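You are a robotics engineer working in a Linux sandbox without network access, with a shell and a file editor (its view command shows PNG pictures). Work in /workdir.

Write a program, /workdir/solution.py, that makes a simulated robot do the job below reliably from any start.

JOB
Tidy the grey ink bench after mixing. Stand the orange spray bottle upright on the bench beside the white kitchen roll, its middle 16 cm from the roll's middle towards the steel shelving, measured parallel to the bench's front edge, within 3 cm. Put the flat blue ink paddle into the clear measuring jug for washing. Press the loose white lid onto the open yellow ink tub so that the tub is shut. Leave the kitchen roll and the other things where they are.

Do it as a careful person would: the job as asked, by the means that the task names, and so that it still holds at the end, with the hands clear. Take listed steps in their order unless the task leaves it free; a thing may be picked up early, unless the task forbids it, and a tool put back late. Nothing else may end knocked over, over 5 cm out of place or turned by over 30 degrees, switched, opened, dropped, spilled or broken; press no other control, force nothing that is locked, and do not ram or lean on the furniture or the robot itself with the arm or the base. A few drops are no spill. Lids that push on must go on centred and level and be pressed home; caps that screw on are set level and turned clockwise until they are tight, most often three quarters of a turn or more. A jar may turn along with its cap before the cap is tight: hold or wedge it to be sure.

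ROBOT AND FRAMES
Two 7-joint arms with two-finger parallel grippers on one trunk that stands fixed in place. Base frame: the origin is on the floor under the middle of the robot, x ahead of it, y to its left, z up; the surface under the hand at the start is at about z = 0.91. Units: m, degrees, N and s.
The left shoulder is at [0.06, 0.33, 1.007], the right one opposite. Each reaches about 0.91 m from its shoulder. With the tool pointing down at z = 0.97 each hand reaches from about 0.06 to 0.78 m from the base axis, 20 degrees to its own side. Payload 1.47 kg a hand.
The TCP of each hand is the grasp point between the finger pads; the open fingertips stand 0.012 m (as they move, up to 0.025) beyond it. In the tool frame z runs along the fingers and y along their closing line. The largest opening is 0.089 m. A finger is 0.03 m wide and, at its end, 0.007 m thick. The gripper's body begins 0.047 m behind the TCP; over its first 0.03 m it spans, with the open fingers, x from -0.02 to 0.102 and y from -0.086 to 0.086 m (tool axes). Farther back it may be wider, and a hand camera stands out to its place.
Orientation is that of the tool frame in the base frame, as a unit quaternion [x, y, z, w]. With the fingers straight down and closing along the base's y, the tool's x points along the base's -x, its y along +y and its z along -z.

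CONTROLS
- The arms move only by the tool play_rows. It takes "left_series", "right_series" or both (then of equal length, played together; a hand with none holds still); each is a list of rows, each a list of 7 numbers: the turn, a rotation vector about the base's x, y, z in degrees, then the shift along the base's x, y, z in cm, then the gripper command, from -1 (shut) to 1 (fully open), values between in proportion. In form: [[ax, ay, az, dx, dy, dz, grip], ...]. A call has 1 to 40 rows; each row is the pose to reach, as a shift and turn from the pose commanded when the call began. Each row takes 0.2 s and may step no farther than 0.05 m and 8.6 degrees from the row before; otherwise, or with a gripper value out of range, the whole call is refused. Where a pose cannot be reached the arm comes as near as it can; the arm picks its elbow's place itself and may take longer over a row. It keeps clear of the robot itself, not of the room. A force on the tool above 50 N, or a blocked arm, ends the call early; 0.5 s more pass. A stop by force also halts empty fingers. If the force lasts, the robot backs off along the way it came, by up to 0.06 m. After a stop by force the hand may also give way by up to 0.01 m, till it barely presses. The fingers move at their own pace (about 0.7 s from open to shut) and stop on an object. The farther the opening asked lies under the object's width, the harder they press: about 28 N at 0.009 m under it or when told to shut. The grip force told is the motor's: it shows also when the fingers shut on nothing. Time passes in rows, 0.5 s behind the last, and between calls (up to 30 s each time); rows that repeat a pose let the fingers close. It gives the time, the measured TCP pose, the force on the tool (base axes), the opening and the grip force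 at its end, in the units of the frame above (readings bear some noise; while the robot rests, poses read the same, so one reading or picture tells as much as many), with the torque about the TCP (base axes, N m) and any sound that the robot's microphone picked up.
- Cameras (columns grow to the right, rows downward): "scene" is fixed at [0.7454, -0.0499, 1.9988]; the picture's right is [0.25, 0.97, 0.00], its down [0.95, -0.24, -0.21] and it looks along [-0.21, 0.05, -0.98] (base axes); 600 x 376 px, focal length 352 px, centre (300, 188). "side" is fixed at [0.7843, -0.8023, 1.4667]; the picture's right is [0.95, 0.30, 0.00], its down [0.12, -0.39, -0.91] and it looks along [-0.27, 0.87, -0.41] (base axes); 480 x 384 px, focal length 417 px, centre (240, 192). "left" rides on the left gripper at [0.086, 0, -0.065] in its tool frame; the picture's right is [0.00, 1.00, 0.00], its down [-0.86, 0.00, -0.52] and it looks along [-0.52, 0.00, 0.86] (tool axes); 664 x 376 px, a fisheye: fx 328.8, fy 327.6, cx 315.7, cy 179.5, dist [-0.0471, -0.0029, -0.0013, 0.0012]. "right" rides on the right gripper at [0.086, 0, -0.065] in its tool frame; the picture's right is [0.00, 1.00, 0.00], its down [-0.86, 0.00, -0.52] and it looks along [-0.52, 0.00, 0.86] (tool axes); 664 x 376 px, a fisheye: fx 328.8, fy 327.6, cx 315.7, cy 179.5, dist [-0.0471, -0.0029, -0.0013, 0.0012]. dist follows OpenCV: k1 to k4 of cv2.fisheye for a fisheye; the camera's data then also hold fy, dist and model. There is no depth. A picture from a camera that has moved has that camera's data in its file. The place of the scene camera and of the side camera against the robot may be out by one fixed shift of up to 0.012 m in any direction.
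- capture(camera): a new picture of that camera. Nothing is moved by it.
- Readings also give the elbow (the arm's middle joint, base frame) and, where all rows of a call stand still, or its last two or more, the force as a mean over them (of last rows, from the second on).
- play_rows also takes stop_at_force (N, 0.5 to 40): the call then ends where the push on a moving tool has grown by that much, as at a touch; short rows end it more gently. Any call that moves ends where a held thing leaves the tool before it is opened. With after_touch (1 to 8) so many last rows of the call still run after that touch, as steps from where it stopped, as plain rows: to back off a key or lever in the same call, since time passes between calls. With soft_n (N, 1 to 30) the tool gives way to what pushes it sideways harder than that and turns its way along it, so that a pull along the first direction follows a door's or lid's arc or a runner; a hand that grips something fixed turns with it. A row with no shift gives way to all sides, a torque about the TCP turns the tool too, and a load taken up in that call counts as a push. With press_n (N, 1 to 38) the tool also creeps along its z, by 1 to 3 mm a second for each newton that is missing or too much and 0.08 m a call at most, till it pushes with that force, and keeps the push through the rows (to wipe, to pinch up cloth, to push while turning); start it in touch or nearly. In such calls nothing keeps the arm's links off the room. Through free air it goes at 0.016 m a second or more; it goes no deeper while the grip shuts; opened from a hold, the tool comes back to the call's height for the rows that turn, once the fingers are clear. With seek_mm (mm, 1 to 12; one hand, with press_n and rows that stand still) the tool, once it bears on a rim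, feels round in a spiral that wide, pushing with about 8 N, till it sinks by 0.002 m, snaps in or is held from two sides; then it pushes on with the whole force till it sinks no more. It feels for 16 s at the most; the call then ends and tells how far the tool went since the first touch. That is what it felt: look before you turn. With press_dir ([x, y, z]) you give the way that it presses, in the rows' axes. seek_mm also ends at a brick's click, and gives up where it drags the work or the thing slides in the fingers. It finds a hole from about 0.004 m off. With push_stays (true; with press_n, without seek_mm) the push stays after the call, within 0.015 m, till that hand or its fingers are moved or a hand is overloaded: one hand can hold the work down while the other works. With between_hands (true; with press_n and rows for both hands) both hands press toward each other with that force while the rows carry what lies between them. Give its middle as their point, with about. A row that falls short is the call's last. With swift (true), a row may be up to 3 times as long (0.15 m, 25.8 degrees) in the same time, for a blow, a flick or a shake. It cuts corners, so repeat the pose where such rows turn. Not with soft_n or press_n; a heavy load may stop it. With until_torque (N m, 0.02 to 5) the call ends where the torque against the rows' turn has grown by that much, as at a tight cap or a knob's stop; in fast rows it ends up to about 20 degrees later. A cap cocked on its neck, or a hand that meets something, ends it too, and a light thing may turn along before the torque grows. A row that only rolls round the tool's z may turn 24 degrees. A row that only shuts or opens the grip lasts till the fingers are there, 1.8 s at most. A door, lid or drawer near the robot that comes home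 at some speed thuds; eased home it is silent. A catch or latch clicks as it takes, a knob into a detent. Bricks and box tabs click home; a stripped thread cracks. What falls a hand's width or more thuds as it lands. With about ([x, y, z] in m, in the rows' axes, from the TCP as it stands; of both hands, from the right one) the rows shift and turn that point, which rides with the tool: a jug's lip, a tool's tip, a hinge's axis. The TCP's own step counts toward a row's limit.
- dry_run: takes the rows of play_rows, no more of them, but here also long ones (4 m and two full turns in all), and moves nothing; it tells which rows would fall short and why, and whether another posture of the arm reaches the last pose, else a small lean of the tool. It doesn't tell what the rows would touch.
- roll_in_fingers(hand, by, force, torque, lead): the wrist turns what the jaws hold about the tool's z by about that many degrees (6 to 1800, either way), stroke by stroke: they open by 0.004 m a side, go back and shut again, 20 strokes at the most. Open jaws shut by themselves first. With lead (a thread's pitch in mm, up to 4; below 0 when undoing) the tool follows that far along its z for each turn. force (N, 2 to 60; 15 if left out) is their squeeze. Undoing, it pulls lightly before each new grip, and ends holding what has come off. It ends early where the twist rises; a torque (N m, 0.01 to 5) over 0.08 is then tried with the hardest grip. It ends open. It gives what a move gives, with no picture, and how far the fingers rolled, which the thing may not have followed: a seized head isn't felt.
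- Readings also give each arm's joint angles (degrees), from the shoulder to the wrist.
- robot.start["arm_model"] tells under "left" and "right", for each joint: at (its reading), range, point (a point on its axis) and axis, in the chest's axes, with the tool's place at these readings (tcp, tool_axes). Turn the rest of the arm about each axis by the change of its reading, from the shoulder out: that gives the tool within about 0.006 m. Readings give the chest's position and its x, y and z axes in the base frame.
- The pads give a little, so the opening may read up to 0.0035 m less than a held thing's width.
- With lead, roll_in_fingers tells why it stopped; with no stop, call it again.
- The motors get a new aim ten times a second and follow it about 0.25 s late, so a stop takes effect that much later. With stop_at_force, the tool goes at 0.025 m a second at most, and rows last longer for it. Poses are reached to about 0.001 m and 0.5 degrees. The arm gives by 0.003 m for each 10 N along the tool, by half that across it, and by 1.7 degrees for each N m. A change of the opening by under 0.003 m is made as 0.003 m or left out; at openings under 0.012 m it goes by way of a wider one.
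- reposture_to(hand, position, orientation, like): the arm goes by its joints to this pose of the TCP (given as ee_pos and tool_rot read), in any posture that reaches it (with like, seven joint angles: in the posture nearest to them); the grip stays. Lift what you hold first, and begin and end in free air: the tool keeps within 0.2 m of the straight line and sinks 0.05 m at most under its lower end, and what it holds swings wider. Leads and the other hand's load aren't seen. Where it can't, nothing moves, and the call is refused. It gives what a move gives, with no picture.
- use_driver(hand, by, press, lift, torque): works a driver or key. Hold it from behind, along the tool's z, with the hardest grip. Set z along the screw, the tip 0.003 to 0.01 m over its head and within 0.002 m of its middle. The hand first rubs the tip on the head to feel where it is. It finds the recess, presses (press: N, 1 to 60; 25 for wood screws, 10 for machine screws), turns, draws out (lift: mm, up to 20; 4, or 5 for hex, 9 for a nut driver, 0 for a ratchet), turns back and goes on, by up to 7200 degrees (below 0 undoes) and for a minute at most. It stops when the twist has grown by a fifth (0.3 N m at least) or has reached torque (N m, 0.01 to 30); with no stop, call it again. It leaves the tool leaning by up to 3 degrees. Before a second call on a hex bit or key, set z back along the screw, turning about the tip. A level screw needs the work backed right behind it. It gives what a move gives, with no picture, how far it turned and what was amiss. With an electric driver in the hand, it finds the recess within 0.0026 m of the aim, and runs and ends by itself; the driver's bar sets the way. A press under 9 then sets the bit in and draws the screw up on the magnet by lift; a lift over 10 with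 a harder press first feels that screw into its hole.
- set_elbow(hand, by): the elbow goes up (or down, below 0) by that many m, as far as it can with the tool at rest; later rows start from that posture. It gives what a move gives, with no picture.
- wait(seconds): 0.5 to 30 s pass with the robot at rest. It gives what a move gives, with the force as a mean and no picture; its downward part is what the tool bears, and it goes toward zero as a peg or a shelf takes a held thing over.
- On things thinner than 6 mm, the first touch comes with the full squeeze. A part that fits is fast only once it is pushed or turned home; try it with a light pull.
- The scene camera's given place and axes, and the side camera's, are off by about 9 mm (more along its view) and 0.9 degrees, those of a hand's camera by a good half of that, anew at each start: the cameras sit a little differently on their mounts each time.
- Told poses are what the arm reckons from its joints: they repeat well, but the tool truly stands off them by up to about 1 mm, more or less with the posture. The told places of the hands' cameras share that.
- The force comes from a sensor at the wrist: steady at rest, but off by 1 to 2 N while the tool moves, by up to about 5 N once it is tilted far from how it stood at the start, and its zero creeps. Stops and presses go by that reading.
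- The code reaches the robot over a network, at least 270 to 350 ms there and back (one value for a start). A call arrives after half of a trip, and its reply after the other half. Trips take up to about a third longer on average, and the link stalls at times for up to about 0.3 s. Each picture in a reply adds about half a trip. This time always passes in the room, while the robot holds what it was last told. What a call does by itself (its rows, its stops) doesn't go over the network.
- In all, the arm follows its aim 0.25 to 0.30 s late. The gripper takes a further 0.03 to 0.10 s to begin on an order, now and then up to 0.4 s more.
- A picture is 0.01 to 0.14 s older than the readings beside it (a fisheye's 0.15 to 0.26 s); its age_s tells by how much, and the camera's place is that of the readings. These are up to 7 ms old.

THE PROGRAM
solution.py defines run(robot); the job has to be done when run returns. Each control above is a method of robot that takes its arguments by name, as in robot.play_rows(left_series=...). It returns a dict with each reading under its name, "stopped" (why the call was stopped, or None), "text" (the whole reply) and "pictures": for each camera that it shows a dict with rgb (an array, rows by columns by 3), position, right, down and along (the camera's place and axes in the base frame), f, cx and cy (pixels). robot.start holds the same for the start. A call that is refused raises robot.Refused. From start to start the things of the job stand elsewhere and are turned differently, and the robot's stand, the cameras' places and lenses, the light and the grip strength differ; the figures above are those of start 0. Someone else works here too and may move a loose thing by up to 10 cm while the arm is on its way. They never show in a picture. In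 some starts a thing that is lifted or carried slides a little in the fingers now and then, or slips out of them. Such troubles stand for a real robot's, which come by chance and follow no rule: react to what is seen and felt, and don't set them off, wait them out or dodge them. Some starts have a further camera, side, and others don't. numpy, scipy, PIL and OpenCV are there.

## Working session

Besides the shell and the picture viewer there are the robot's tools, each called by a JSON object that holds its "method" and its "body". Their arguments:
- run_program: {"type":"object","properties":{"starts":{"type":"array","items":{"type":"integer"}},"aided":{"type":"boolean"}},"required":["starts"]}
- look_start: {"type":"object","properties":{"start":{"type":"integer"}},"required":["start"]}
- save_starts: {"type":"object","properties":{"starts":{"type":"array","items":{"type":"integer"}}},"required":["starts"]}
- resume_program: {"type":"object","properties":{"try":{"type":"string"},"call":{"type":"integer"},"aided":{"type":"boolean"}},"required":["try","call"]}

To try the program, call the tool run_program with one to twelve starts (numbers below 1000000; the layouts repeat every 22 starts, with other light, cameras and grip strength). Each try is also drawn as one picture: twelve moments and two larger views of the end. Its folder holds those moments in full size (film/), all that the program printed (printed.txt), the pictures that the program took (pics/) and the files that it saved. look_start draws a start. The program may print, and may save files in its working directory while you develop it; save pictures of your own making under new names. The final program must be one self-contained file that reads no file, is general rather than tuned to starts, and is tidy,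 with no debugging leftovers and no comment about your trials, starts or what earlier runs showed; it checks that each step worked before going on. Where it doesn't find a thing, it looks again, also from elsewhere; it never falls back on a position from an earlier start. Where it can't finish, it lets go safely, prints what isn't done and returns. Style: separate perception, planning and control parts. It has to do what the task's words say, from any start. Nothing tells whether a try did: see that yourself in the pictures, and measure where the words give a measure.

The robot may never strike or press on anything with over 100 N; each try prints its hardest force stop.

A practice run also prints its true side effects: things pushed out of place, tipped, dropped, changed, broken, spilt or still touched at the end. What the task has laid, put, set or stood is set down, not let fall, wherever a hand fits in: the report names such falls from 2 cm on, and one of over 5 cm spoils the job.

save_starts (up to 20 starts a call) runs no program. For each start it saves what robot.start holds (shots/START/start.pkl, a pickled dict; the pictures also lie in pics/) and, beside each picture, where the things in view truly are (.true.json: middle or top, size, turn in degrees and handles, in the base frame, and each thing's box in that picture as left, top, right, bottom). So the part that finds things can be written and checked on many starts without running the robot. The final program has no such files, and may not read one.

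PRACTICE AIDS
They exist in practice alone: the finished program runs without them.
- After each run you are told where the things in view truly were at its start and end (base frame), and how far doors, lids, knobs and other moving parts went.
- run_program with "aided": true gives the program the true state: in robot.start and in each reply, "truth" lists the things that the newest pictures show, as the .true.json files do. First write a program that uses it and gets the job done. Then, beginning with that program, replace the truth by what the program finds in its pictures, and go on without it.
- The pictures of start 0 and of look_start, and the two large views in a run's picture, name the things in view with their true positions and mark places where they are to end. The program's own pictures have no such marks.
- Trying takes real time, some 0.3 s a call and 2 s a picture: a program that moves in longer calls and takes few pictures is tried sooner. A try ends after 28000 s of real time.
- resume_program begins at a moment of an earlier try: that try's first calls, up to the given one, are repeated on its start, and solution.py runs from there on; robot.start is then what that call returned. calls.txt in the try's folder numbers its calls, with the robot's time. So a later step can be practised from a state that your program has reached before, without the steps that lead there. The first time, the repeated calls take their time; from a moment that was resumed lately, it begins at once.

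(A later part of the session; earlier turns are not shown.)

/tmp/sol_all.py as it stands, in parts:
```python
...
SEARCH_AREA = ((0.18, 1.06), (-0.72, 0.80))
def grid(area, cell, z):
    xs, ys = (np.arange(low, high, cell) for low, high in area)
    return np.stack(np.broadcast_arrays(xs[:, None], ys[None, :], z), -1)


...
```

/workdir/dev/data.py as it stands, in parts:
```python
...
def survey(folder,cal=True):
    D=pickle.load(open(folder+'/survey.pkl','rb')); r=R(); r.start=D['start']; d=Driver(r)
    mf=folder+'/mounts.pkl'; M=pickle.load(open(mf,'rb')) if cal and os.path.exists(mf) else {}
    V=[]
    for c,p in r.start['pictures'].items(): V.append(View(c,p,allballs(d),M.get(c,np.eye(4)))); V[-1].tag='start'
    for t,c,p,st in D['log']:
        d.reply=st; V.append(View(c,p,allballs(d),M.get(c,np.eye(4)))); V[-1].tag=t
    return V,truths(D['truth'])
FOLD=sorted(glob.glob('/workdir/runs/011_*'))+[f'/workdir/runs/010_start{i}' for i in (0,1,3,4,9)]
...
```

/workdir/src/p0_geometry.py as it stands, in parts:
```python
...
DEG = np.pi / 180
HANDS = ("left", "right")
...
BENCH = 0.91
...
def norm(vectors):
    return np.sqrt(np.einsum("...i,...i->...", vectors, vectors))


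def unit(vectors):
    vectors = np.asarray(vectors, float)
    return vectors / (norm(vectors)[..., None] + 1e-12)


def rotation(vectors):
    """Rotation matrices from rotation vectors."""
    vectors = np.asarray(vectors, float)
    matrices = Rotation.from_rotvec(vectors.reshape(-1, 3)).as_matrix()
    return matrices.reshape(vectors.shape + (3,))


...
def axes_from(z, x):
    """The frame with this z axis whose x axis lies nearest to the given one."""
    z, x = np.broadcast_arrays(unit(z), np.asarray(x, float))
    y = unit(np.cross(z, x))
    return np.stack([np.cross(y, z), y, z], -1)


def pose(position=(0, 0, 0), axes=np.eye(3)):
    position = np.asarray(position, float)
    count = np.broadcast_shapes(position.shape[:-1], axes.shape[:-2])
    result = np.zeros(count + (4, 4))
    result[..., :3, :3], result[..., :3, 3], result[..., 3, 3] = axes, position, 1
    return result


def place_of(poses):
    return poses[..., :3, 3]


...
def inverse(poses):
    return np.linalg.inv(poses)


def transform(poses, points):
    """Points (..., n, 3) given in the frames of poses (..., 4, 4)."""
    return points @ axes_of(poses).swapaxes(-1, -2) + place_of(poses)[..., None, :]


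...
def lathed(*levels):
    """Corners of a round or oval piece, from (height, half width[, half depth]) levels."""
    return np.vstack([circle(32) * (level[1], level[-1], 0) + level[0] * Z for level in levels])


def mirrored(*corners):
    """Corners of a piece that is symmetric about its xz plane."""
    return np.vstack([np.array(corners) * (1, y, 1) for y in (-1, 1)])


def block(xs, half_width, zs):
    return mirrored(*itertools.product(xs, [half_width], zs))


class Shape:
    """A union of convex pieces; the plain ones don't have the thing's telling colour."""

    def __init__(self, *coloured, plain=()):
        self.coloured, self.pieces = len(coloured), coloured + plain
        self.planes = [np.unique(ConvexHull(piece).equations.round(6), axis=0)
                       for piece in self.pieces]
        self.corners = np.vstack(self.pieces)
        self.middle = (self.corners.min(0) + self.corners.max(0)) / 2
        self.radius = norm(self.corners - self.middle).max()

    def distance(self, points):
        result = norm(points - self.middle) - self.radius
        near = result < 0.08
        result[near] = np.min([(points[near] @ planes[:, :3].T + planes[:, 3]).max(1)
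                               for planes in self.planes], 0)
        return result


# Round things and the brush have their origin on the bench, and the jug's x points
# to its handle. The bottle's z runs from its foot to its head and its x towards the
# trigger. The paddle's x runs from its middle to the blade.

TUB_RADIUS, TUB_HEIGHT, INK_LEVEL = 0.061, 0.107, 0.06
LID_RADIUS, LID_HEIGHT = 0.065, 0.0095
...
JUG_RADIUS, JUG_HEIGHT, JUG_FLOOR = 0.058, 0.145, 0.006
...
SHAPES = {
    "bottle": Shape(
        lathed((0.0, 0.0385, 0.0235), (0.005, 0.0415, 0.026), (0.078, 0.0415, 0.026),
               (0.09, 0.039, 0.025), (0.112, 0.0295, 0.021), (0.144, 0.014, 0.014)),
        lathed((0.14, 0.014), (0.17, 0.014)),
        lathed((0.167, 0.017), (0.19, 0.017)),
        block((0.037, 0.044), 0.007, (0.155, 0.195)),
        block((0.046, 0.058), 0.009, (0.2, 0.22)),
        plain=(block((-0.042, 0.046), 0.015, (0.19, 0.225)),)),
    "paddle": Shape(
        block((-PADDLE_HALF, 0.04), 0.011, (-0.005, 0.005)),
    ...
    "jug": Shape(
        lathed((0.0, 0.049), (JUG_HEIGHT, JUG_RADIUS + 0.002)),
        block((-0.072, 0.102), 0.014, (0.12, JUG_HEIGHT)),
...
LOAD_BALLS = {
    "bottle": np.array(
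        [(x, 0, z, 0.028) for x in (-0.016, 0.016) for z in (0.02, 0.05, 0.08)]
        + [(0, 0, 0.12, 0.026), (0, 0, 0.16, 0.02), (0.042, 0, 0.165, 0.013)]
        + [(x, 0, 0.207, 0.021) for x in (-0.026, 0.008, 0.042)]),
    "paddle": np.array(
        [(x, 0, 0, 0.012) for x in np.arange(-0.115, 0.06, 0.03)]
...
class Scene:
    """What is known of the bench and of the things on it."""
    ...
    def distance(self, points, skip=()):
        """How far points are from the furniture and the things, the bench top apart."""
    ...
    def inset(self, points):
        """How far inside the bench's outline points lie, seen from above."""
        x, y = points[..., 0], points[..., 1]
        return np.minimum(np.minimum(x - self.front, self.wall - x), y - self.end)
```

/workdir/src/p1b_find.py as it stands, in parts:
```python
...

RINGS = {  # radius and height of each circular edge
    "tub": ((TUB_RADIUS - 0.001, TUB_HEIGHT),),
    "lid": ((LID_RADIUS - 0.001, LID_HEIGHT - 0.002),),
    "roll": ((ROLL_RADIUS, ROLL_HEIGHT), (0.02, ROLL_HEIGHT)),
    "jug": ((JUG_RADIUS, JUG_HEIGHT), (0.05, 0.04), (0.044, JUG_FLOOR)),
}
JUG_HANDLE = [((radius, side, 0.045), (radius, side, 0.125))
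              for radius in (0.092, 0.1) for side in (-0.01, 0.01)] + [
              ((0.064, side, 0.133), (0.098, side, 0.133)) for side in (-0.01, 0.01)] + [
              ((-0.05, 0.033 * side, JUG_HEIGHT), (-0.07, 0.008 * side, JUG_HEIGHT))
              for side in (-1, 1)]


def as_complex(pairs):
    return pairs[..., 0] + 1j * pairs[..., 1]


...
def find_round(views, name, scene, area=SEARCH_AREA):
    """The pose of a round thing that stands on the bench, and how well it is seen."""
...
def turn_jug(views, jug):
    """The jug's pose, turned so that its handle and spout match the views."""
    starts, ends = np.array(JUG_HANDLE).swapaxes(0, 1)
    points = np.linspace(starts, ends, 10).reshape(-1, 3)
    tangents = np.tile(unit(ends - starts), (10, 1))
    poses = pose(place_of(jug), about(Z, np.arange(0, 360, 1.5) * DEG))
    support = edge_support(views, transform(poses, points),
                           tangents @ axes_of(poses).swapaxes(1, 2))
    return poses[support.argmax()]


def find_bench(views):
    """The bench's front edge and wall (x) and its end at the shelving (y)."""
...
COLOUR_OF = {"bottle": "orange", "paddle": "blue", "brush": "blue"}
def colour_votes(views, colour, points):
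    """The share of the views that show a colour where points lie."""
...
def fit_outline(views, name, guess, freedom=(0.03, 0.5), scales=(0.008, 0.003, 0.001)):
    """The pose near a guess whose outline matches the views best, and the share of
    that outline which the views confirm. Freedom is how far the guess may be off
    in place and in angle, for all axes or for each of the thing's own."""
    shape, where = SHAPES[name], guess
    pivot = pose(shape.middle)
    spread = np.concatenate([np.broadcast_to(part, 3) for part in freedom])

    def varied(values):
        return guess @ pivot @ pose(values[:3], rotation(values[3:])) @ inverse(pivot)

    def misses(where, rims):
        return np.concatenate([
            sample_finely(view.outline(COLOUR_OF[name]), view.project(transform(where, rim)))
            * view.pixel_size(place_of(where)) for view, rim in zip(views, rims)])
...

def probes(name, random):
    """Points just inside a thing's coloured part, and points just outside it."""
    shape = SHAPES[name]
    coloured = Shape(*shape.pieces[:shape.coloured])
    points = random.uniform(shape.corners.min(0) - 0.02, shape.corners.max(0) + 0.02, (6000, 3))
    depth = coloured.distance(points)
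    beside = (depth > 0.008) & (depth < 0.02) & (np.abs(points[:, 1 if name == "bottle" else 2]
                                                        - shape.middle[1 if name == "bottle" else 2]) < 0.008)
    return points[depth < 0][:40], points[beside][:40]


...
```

View /workdir/dev/a.png

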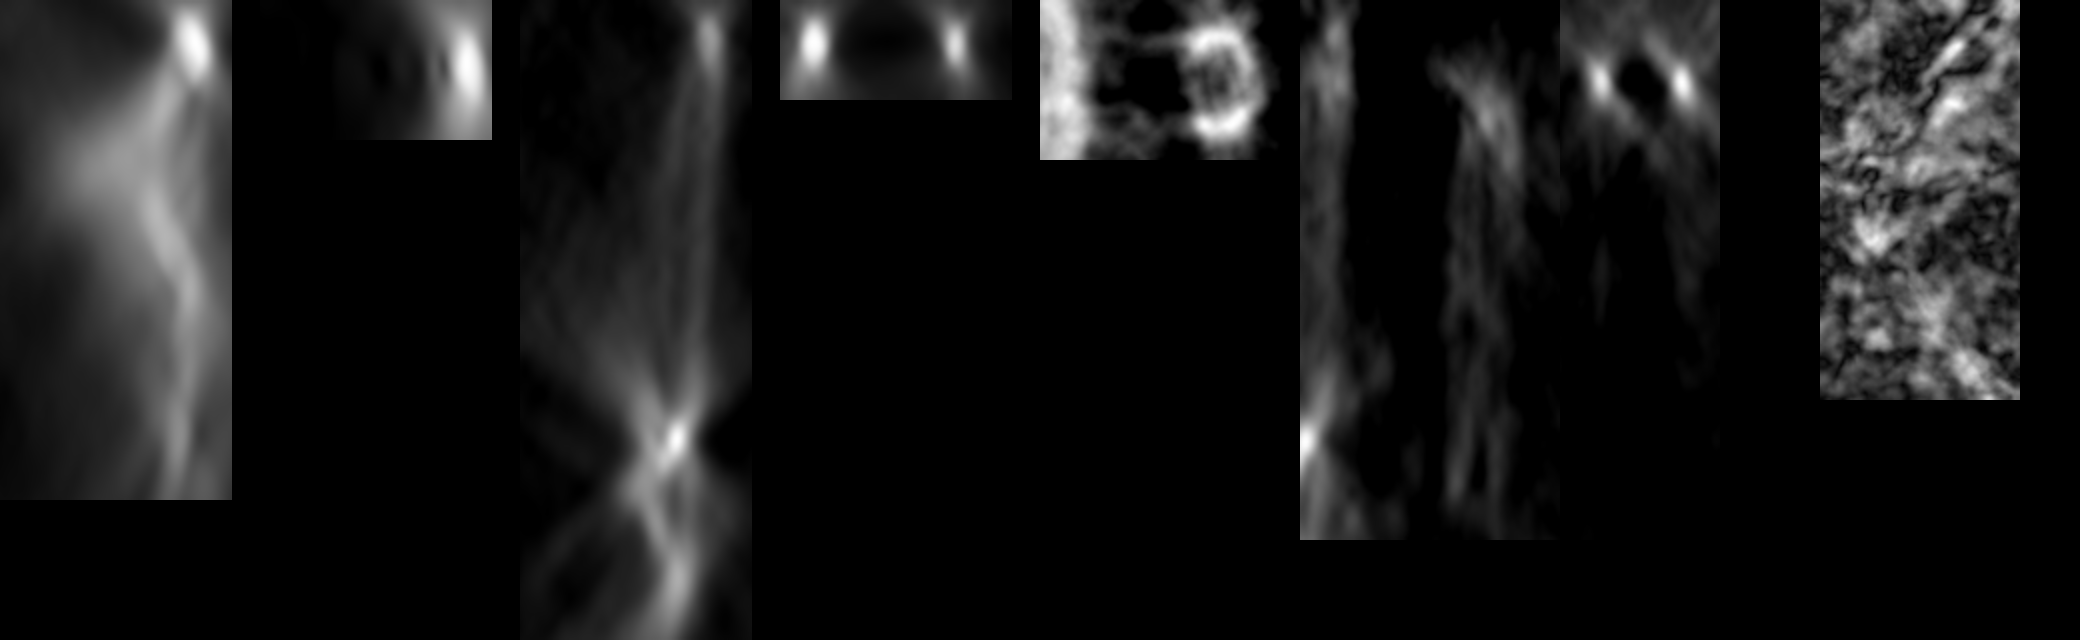

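```bash
cd /workdir/src; python3 - <<'E'
s=open('p0_geometry.py').read()
a=s.index('    "bottle": Shape('); b=s.index('    "paddle": Shape(')
s=s[:a]+'''    "bottle": Shape(
        laid(lathed((0.0, 0.0385, 0.0235), (0.005, 0.0415, 0.026), (0.078, 0.0415, 0.026),
                    (0.09, 0.039, 0.025), (0.112, 0.0295, 0.021), (0.144, 0.014, 0.014))),
        laid(lathed((0.14, 0.014), (0.17, 0.014))),
        laid(lathed((0.167, 0.017), (0.19, 0.017))),
        laid(block((0.037, 0.044), 0.007, (0.155, 0.195))),
        laid(block((0.046, 0.058), 0.009, (0.2, 0.22))),
        plain=(laid(block((-0.042, 0.046), 0.015, (0.19, 0.225))),)),
'''+s[b:]
s=s.replace('''class Shape:''','''def laid(corners):
    """An upright piece laid down along x."""
    return corners[:, [2, 0, 1]]


class Shape:''')
s=s.replace('''# to its handle. The bottle's z runs from its foot to its head and its x towards the
# trigger. The paddle's x runs from its middle to the blade.''','''# to its handle. The bottle's x runs from its foot to its head and its y towards the
# trigger. The paddle's x runs from its middle to the blade and its y across it.''')
a=s.index('    "bottle": np.array('); b=s.index('    "paddle": np.array(')
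s=s[:a]+'''    "bottle": np.array(
        [(x, y, 0, 0.028) for x in (0.02, 0.05, 0.08) for y in (-0.016, 0.016)]
        + [(0.12, 0, 0, 0.026), (0.16, 0, 0, 0.02), (0.165, 0.042, 0, 0.013)]
        + [(0.207, y, 0, 0.021) for y in (-0.026, 0.008, 0.042)]),
'''+s[b:]
s=s.replace("TUB_RADIUS, TUB_HEIGHT, INK_LEVEL = 0.061, 0.107, 0.06","TUB_RADIUS, TUB_HEIGHT, INK_LEVEL = 0.061, 0.107, 0.068")
s=s.replace("lathed((0.0, 0.049), (JUG_HEIGHT","lathed((0.0, 0.051), (JUG_HEIGHT")
open('p0_geometry.py','w').write(s)
s=open('p1b_find.py').read()
a=s.index('RINGS = {'); b=s.index('def as_complex')
s=s[:a]+'''RINGS = {  # radius and height of each circular edge
    "tub": ((0.0605, 0.108),),
    "lid": ((0.0635, 0.009),),
    "roll": ((0.0555, 0.229), (0.0205, 0.229)),
    "jug": ((0.0595, 0.146), (0.051, 0.045), (0.0515, 0.01)),
}
JUG_HANDLE = mirrored((0.064, 0.01, 0.1345), (0.095, 0.01, 0.1345),   # ends of its edges
                      (0.094, 0.0105, 0.06), (0.094, 0.0105, 0.125),
                      (0.0965, 0.0, 0.125), (0.0965, 0.009, 0.125)).reshape(-1, 2, 3)


'''+s[b:]
s=s.replace("np.array(JUG_HANDLE).swapaxes(0, 1)","JUG_HANDLE.swapaxes(0, 1)").replace("its handle and spout match","its handle matches")
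a=s.index('def probes(')
s=s[:a]+'''def nudged(poses, shape, shifts, turns):
    """Poses shifted along a thing's own axes and turned about its middle."""
    return poses @ pose(shape.middle + shifts, rotation(turns)) @ pose(-shape.middle)


def probes(shape, random):
    """Points inside a thing's coloured part, and points just beside it."""
    points = random.uniform(shape.corners.min(0) - 0.02, shape.corners.max(0) + 0.02, (6000, 3))
    depth = Shape(*shape.pieces[:shape.coloured]).distance(points)
    beside = (np.abs(depth - 0.014) < 0.006) & (np.abs(points[:, 2] - shape.middle[2]) < 0.008)
    return points[depth < 0][:40], points[beside][:40]


def rough_poses(views, name, cells, random):
    """A few distinct poses at which a thing fills cells of its colour, the best first."""
    shape, colour = SHAPES[name], COLOUR_OF[name]
    inside, beside = probes(shape, random)

    def merit(poses):
        return (colour_votes(views, colour, transform(poses, inside)).mean(-1)
                - 0.7 * colour_votes(views, colour, transform(poses, beside)).mean(-1))

    first, second = cells[random.integers(len(cells), size=(2, 40000))]
    keep = np.argsort(np.abs(norm(second - first) / shape.radius - 0.9) > 0.6, kind="stable")[:1500]
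    length = unit((second - first)[keep] * (1, 1, name != "brush") + 1e-6 * X)
    width = np.cross(Z, length) + random.normal(size=length.shape) * np.abs(length[:, 2:])
    poses = pose((first + second)[keep] / 2, laid(axes_from(length, width))) @ pose(-shape.middle)
    poses = poses[np.argsort(-merit(poses))[:60]]
    for size in (0.014, 0.009, 0.005):
        shifts, turns = random.normal(0, size, (2, 16, len(poses), 3))
        tried = np.concatenate([poses[None], nudged(poses, shape, shifts, 12 * turns)])
        poses = tried[merit(tried).argmax(0), np.arange(len(poses))]
    chosen = []
    for where in poses[np.argsort(-merit(poses))]:
        if all(norm(place_of(where - other)) > 0.025 or where[:3, 0] @ other[:3, 0] < 0.9
               for other in chosen):
            chosen.append(where)
    return chosen[:5]


def find_coloured(views, name, scene, random):
    """The pose of a coloured thing anywhere over the bench, and how well it is seen."""
    cells = np.vstack([grid(SEARCH_AREA, 0.011, BENCH + height).reshape(-1, 3)
                       for height in np.arange(0.006, 0.25, 0.02)])
    cells = cells[scene.inset(cells) > -0.02]
    cells = cells[colour_votes(views, COLOUR_OF[name], cells) > 0.55]
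    if len(cells) < 3:
        return pose(), 0.0
    turns = {"bottle": X, "paddle": Z, "brush": Z}[name] * [[0], [np.pi]]
    fits = [fit_outline(views, name, nudged(where, SHAPES[name], 0, turn))
            for where in rough_poses(views, name, cells, random) for turn in turns]
    return fit_outline(views, name, max(fits, key=lambda fit: fit[1])[0])
'''
s=s.replace('''    pivot = pose(shape.middle)
''','').replace('''        return guess @ pivot @ pose(values[:3], rotation(values[3:])) @ inverse(pivot)
''','''        return nudged(guess, shape, values[:3], values[3:])
''')
open('p1b_find.py','w').write(s)
E
sed -i 's/return corners\[:, \[2, 0, 1\]\]/return corners[..., [2, 0, 1]]/' p0_geometry.py
cat > ../dev/det.py <<'E'
from data import *
rng=np.random.default_rng(0)
for f in FOLD:
    V,T=survey(f); t=time.time(); sc=Scene()
    V=[v for v in V if v.camera in HANDS or v.tag=='home']
    if len(sys.argv)>1: V=[v for v in V if v.tag in sys.argv[1].split(',') and v.camera!='side']
    sc.front,sc.wall,sc.end=find_bench(V); b=T['bench']['top']
    o=f[-8:]+' B %.0f %.0f %.0f'%((sc.front-b[0])*1e3,(sc.wall-b[0])*1e3,(sc.end-b[1])*1e3)
    for n in('bottle','paddle','brush'):
        W,q=find_coloured(V,n,sc,rng); sc.things[n]=W; c=transform(W,SHAPES[n].middle[None])[0]
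        o+=f' |{n[:3]} {q:.2f} '+(' '.join('%.0f'%x for x in (c-T[n]['centre'])*1e3) if n in T else '--')
    t1=time.time()-t
    for n in('tub','roll','lid','jug'):
        W,q=find_round(V,n,sc); sc.things[n]=W
        o+=f' |{n[:3]} {q:.2f} '+(' '.join('%.1f'%x for x in (place_of(W)-T[n].get('axis',T[n]['centre']))[:2]*1e3) if n in T else '--')
    o+=' yaw %.0f'%((np.arctan2(W[1,0],W[0,0])/DEG-T['jug']['yaw']+180)%360-180)
    print(o,'t %.1f %.1f'%(t1,time.time()-t))
    if len(sys.argv)==1: pickle.dump(sc.__dict__,open(f+'/scene.pkl','wb'))
E
cd ../dev; python3 det.py; python3 det.py home
```

```text
start110 B -311 307 -647 |bot 0.79 1 1 -0 |pad 0.92 -0 0 -1 |bru 0.77 -2 1 -1 |tub 0.87 0.0 1.2 |rol 0.87 0.4 0.9 |lid 0.85 -0.3 0.5 |jug 0.33 0.7 0.8 yaw -0 t 5.9 7.8
start111 B -310 308 -647 |bot 0.79 1 0 -0 |pad 0.98 0 -0 -1 |bru 0.82 -3 2 -2 |tub 0.87 0.0 -0.8 |rol 0.89 -0.3 -1.0 |lid 0.90 -0.6 -1.3 |jug 0.25 0.1 -1.1 yaw -1 t 4.5 6.6
start112 B -309 306 -649 |bot 0.83 1 -0 0 |pad 0.98 -0 -1 -1 |bru 0.75 -2 1 -2 |tub 0.87 1.9 -0.6 |rol 0.88 -0.2 -0.8 |lid 0.89 -0.6 -0.7 |jug 0.38 0.1 -0.3 yaw -1 t 6.7 8.9
start113 B -311 307 -650 |bot 0.79 1 -0 0 |pad 0.96 0 -0 -1 |bru 0.74 -2 -0 -1 |tub 0.86 1.5 -0.1 |rol 0.85 1.0 0.0 |lid 0.84 -0.3 -0.6 |jug 0.41 -0.5 -0.9 yaw 0 t 6.6 8.9
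start114 B -310 305 -647 |bot 0.77 0 -1 0 |pad 0.95 -0 -1 -0 |bru 0.75 -2 1 -3 |tub 0.89 0.2 -1.0 |rol 0.88 -0.8 -1.3 |lid 0.85 -0.2 -0.5 |jug 0.30 -1.4 -1.6 yaw 0 t 6.6 8.9
start115 B -309 309 -646 |bot 0.83 1 1 0 |pad 0.98 1 -0 -1 |bru 0.74 -1 2 -2 |tub 0.89 1.5 0.5 |rol 0.88 -0.8 -0.1 |lid 0.87 0.0 0.0 |jug 0.40 0.5 1.2 yaw -0 t 6.5 8.7
start116 B -309 306 -647 |bot 0.80 0 -0 -0 |pad 0.96 0 -1 -1 |bru 0.71 -2 1 -3 |tub 0.88 0.5 -0.6 |rol 0.84 -0.8 -1.6 |lid 0.84 -0.5 -1.1 |jug 0.40 0.2 -0.1 yaw 0 t 7.2 9.5
start117 B -309 306 -648 |bot 0.79 0 0 -0 |pad 0.95 -0 -0 -1 |bru 0.71 -2 1 -2 |tub 0.88 0.0 0.2 |rol 0.88 -0.6 -0.8 |lid 0.89 -0.8 0.2 |jug 0.24 -0.9 1.1 yaw 0 t 5.7 8.0
start118 B -309 306 -647 |bot 0.78 1 1 0 |pad 0.94 -0 0 -1 |bru 0.76 -2 2 -3 |tub 0.84 0.7 -0.1 |rol 0.86 -0.6 0.3 |lid 0.84 0.2 -0.1 |jug 0.28 0.6 -0.0 yaw -0 t 6.3 8.8
start119 B -310 308 -647 |bot 0.78 0 2 0 |pad 0.98 -1 -0 -1 |bru 0.80 -3 3 -2 |tub 0.87 0.2 0.5 |rol 0.89 -0.6 -0.1 |lid 0.92 -1.4 0.2 |jug 0.41 -0.1 0.7 yaw 0 t 6.9 9.5
start120 B -308 307 -650 |bot 0.74 2 1 -0 |pad 0.98 1 -1 -1 |bru 0.76 -1 -0 -1 |tub 0.83 1.9 -1.1 |rol 0.88 0.9 -0.6 |lid 0.81 1.2 -0.3 |jug 0.33 2.2 0.3 yaw 0 t 7.6 10.5
0_start0 B -311 307 -650 |bot 0.82 1 1 0 |pad 0.95 0 0 -1 |bru 0.72 -1 1 -2 |tub 0.87 1.2 -0.3 |rol 0.88 -0.3 0.0 |lid 0.89 -0.5 0.9 |jug 0.40 1.0 -0.2 yaw 1 t 5.7 8.0
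0_start1 B -310 308 -644 |bot 0.77 0 2 0 |pad 0.97 1 -1 -1 |bru 0.77 -2 1 -2 |tub 0.83 2.5 1.5 |rol 0.85 -1.5 -1.1 |lid 0.89 0.0 -1.1 |jug 0.24 0.8 2.3 yaw 0 t 6.1 8.5
0_start3 B -308 307 -644 |bot 0.84 1 1 0 |pad 0.96 1 1 -0 |bru 0.72 -2 1 -2 |tub 0.83 1.7 0.9 |rol 0.88 0.9 0.0 |lid 0.73 0.2 0.4 |jug 0.39 -0.0 2.0 yaw 0 t 6.0 8.4
0_start4 B -310 305 -647 |bot 0.70 -1 -1 0 |pad 0.95 -1 -1 -0 |bru 0.70 -1 0 -3 |tub 0.87 0.4 -0.3 |rol 0.89 -0.8 -2.0 |lid 0.91 -1.5 -1.3 |jug 0.28 -1.6 -0.6 yaw 0 t 5.8 8.1
0_start9 B -310 305 -647 |bot 0.81 -0 1 0 |pad 0.98 -1 -1 -1 |bru 0.80 -3 1 -2 |tub 0.85 0.3 0.5 |rol 0.90 -0.3 -0.8 |lid 0.91 -0.8 -1.0 |jug 0.40 -0.7 0.5 yaw -2 t 6.3 8.6
start110 B -311 307 -647 |bot 0.87 1 1 0 |pad 0.99 -0 0 -2 |bru 0.84 -2 4 -2 |tub 0.81 0.2 1.5 |rol 0.79 0.5 0.7 |lid 0.86 -0.3 0.5 |jug 0.39 0.9 0.8 yaw 1 t 2.5 3.4
start111 B -310 359 -647 |bot 0.74 -0 -0 1 |pad 0.99 0 0 -1 |bru 0.84 2 0 -1 |tub 0.82 2.5 0.6 |rol 0.78 -0.6 -0.5 |lid 0.81 -0.3 -1.3 |jug 0.33 -1.4 -1.1 yaw 172 t 2.1 3.1
start112 B -309 306 -649 |bot 0.88 2 -0 -0 |pad 1.00 1 -3 2 |bru 0.87 -2 2 -1 |tub 0.82 0.5 -0.8 |rol 0.82 -0.6 -0.7 |lid 0.83 -0.5 -1.1 |jug 0.33 1.0 -0.5 yaw -1 t 2.6 3.7
start113 B -311 307 -650 |bot 0.83 1 -1 1 |pad 0.98 0 -1 0 |bru 0.80 -2 1 -2 |tub 0.84 1.9 -0.6 |rol 0.85 1.0 0.2 |lid 0.77 -0.2 -0.3 |jug 0.39 0.3 -1.2 yaw 0 t 2.4 3.3
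start114 B -310 305 -647 |bot 0.82 -0 -1 0 |pad 0.98 -2 -1 -5 |bru 0.80 -2 5 -4 |tub 0.81 -0.1 -0.3 |rol 0.84 -0.7 -1.1 |lid 0.79 -0.2 -1.0 |jug 0.24 -1.2 -1.8 yaw 0 t 2.2 3.1
start115 B -309 309 -649 |bot 0.88 1 1 0 |pad 0.98 1 -1 0 |bru 0.77 3 -0 -2 |tub 0.84 1.2 -0.5 |rol 0.82 -0.8 0.0 |lid 0.81 2.0 1.2 |jug 0.40 1.0 1.6 yaw -0 t 2.2 3.2
start116 B -309 306 -647 |bot 0.80 0 -0 0 |pad 0.99 -0 -0 -3 |bru 0.73 -2 -12 -10 |tub 0.77 0.5 -0.6 |rol 0.79 -0.8 -1.6 |lid 0.75 -0.1 0.0 |jug 0.35 0.8 0.0 yaw 0 t 2.1 3.1
start117 B -309 306 -648 |bot 0.79 0 0 0 |pad 0.94 -1 -0 -4 |bru 0.74 -3 5 -1 |tub 0.83 -0.1 1.7 |rol 0.83 -0.8 -0.2 |lid 0.82 -0.8 0.5 |jug 0.28 -0.8 1.2 yaw -174 t 2.2 3.1
start118 B -309 309 -647 |bot 0.83 2 1 -0 |pad 1.00 0 -1 2 |bru 0.82 -1 2 -2 |tub 0.77 0.4 -1.6 |rol 0.82 -0.5 0.8 |lid 0.83 0.9 1.4 |jug 0.28 0.4 1.6 yaw 91 t 2.1 3.0
start119 B -310 308 -647 |bot 0.84 -46 9 224 |pad 0.98 -1 -1 -1 |bru 0.79 -3 3 -2 |tub 0.85 -0.5 0.9 |rol 0.73 -0.8 0.2 |lid 0.88 -0.8 0.0 |jug 0.40 0.6 0.5 yaw 2 t 2.1 2.9
start120 B -308 310 -650 |bot 0.78 2 0 0 |pad 0.99 1 -2 -1 |bru 0.80 -1 2 -2 |tub 0.78 1.4 -0.8 |rol 0.84 0.2 -0.3 |lid 0.74 1.2 -0.3 |jug 0.37 1.5 0.8 yaw 0 t 2.3 3.2
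0_start0 B -311 307 -650 |bot 0.87 2 1 1 |pad 0.98 -0 -1 -2 |bru 0.81 3 -0 1 |tub 0.82 0.0 0.9 |rol 0.80 -0.6 0.7 |lid 0.87 -0.1 0.0 |jug 0.45 1.2 0.3 yaw 1 t 1.9 2.8
0_start1 B -310 350 -644 |bot 0.82 -17 -17 194 |pad 0.98 0 -0 -2 |bru 0.81 2 -0 -2 |tub 0.83 2.2 1.0 |rol 0.72 -1.7 -0.6 |lid 0.87 -0.6 -0.3 |jug 0.36 0.9 3.4 yaw 82 t 2.0 2.7
0_start3 B -308 307 -647 |bot 0.82 1 1 0 |pad 0.99 1 1 -0 |bru 0.81 3 -0 -2 |tub 0.82 2.0 0.2 |rol 0.84 0.7 0.4 |lid 0.71 0.2 0.8 |jug 0.37 -0.3 0.3 yaw 0 t 1.9 2.8
0_start4 B -310 305 -647 |bot 0.80 -1 -1 -0 |pad 0.96 0 -1 3 |bru 0.80 -4 2 -2 |tub 0.82 0.7 0.4 |rol 0.82 -1.1 -1.6 |lid 0.82 -1.3 -1.3 |jug 0.26 -2.2 -0.6 yaw 0 t 2.2 3.0
0_start9 B -310 305 -647 |bot 0.73 -2 0 0 |pad 0.99 -1 -1 -0 |bru 0.76 4 -2 -0 |tub 0.82 -0.8 0.7 |rol 0.81 -1.0 -0.6 |lid 0.83 -1.0 -1.0 |jug 0.37 -0.5 -1.2 yaw 16 t 2.1 3.0
```

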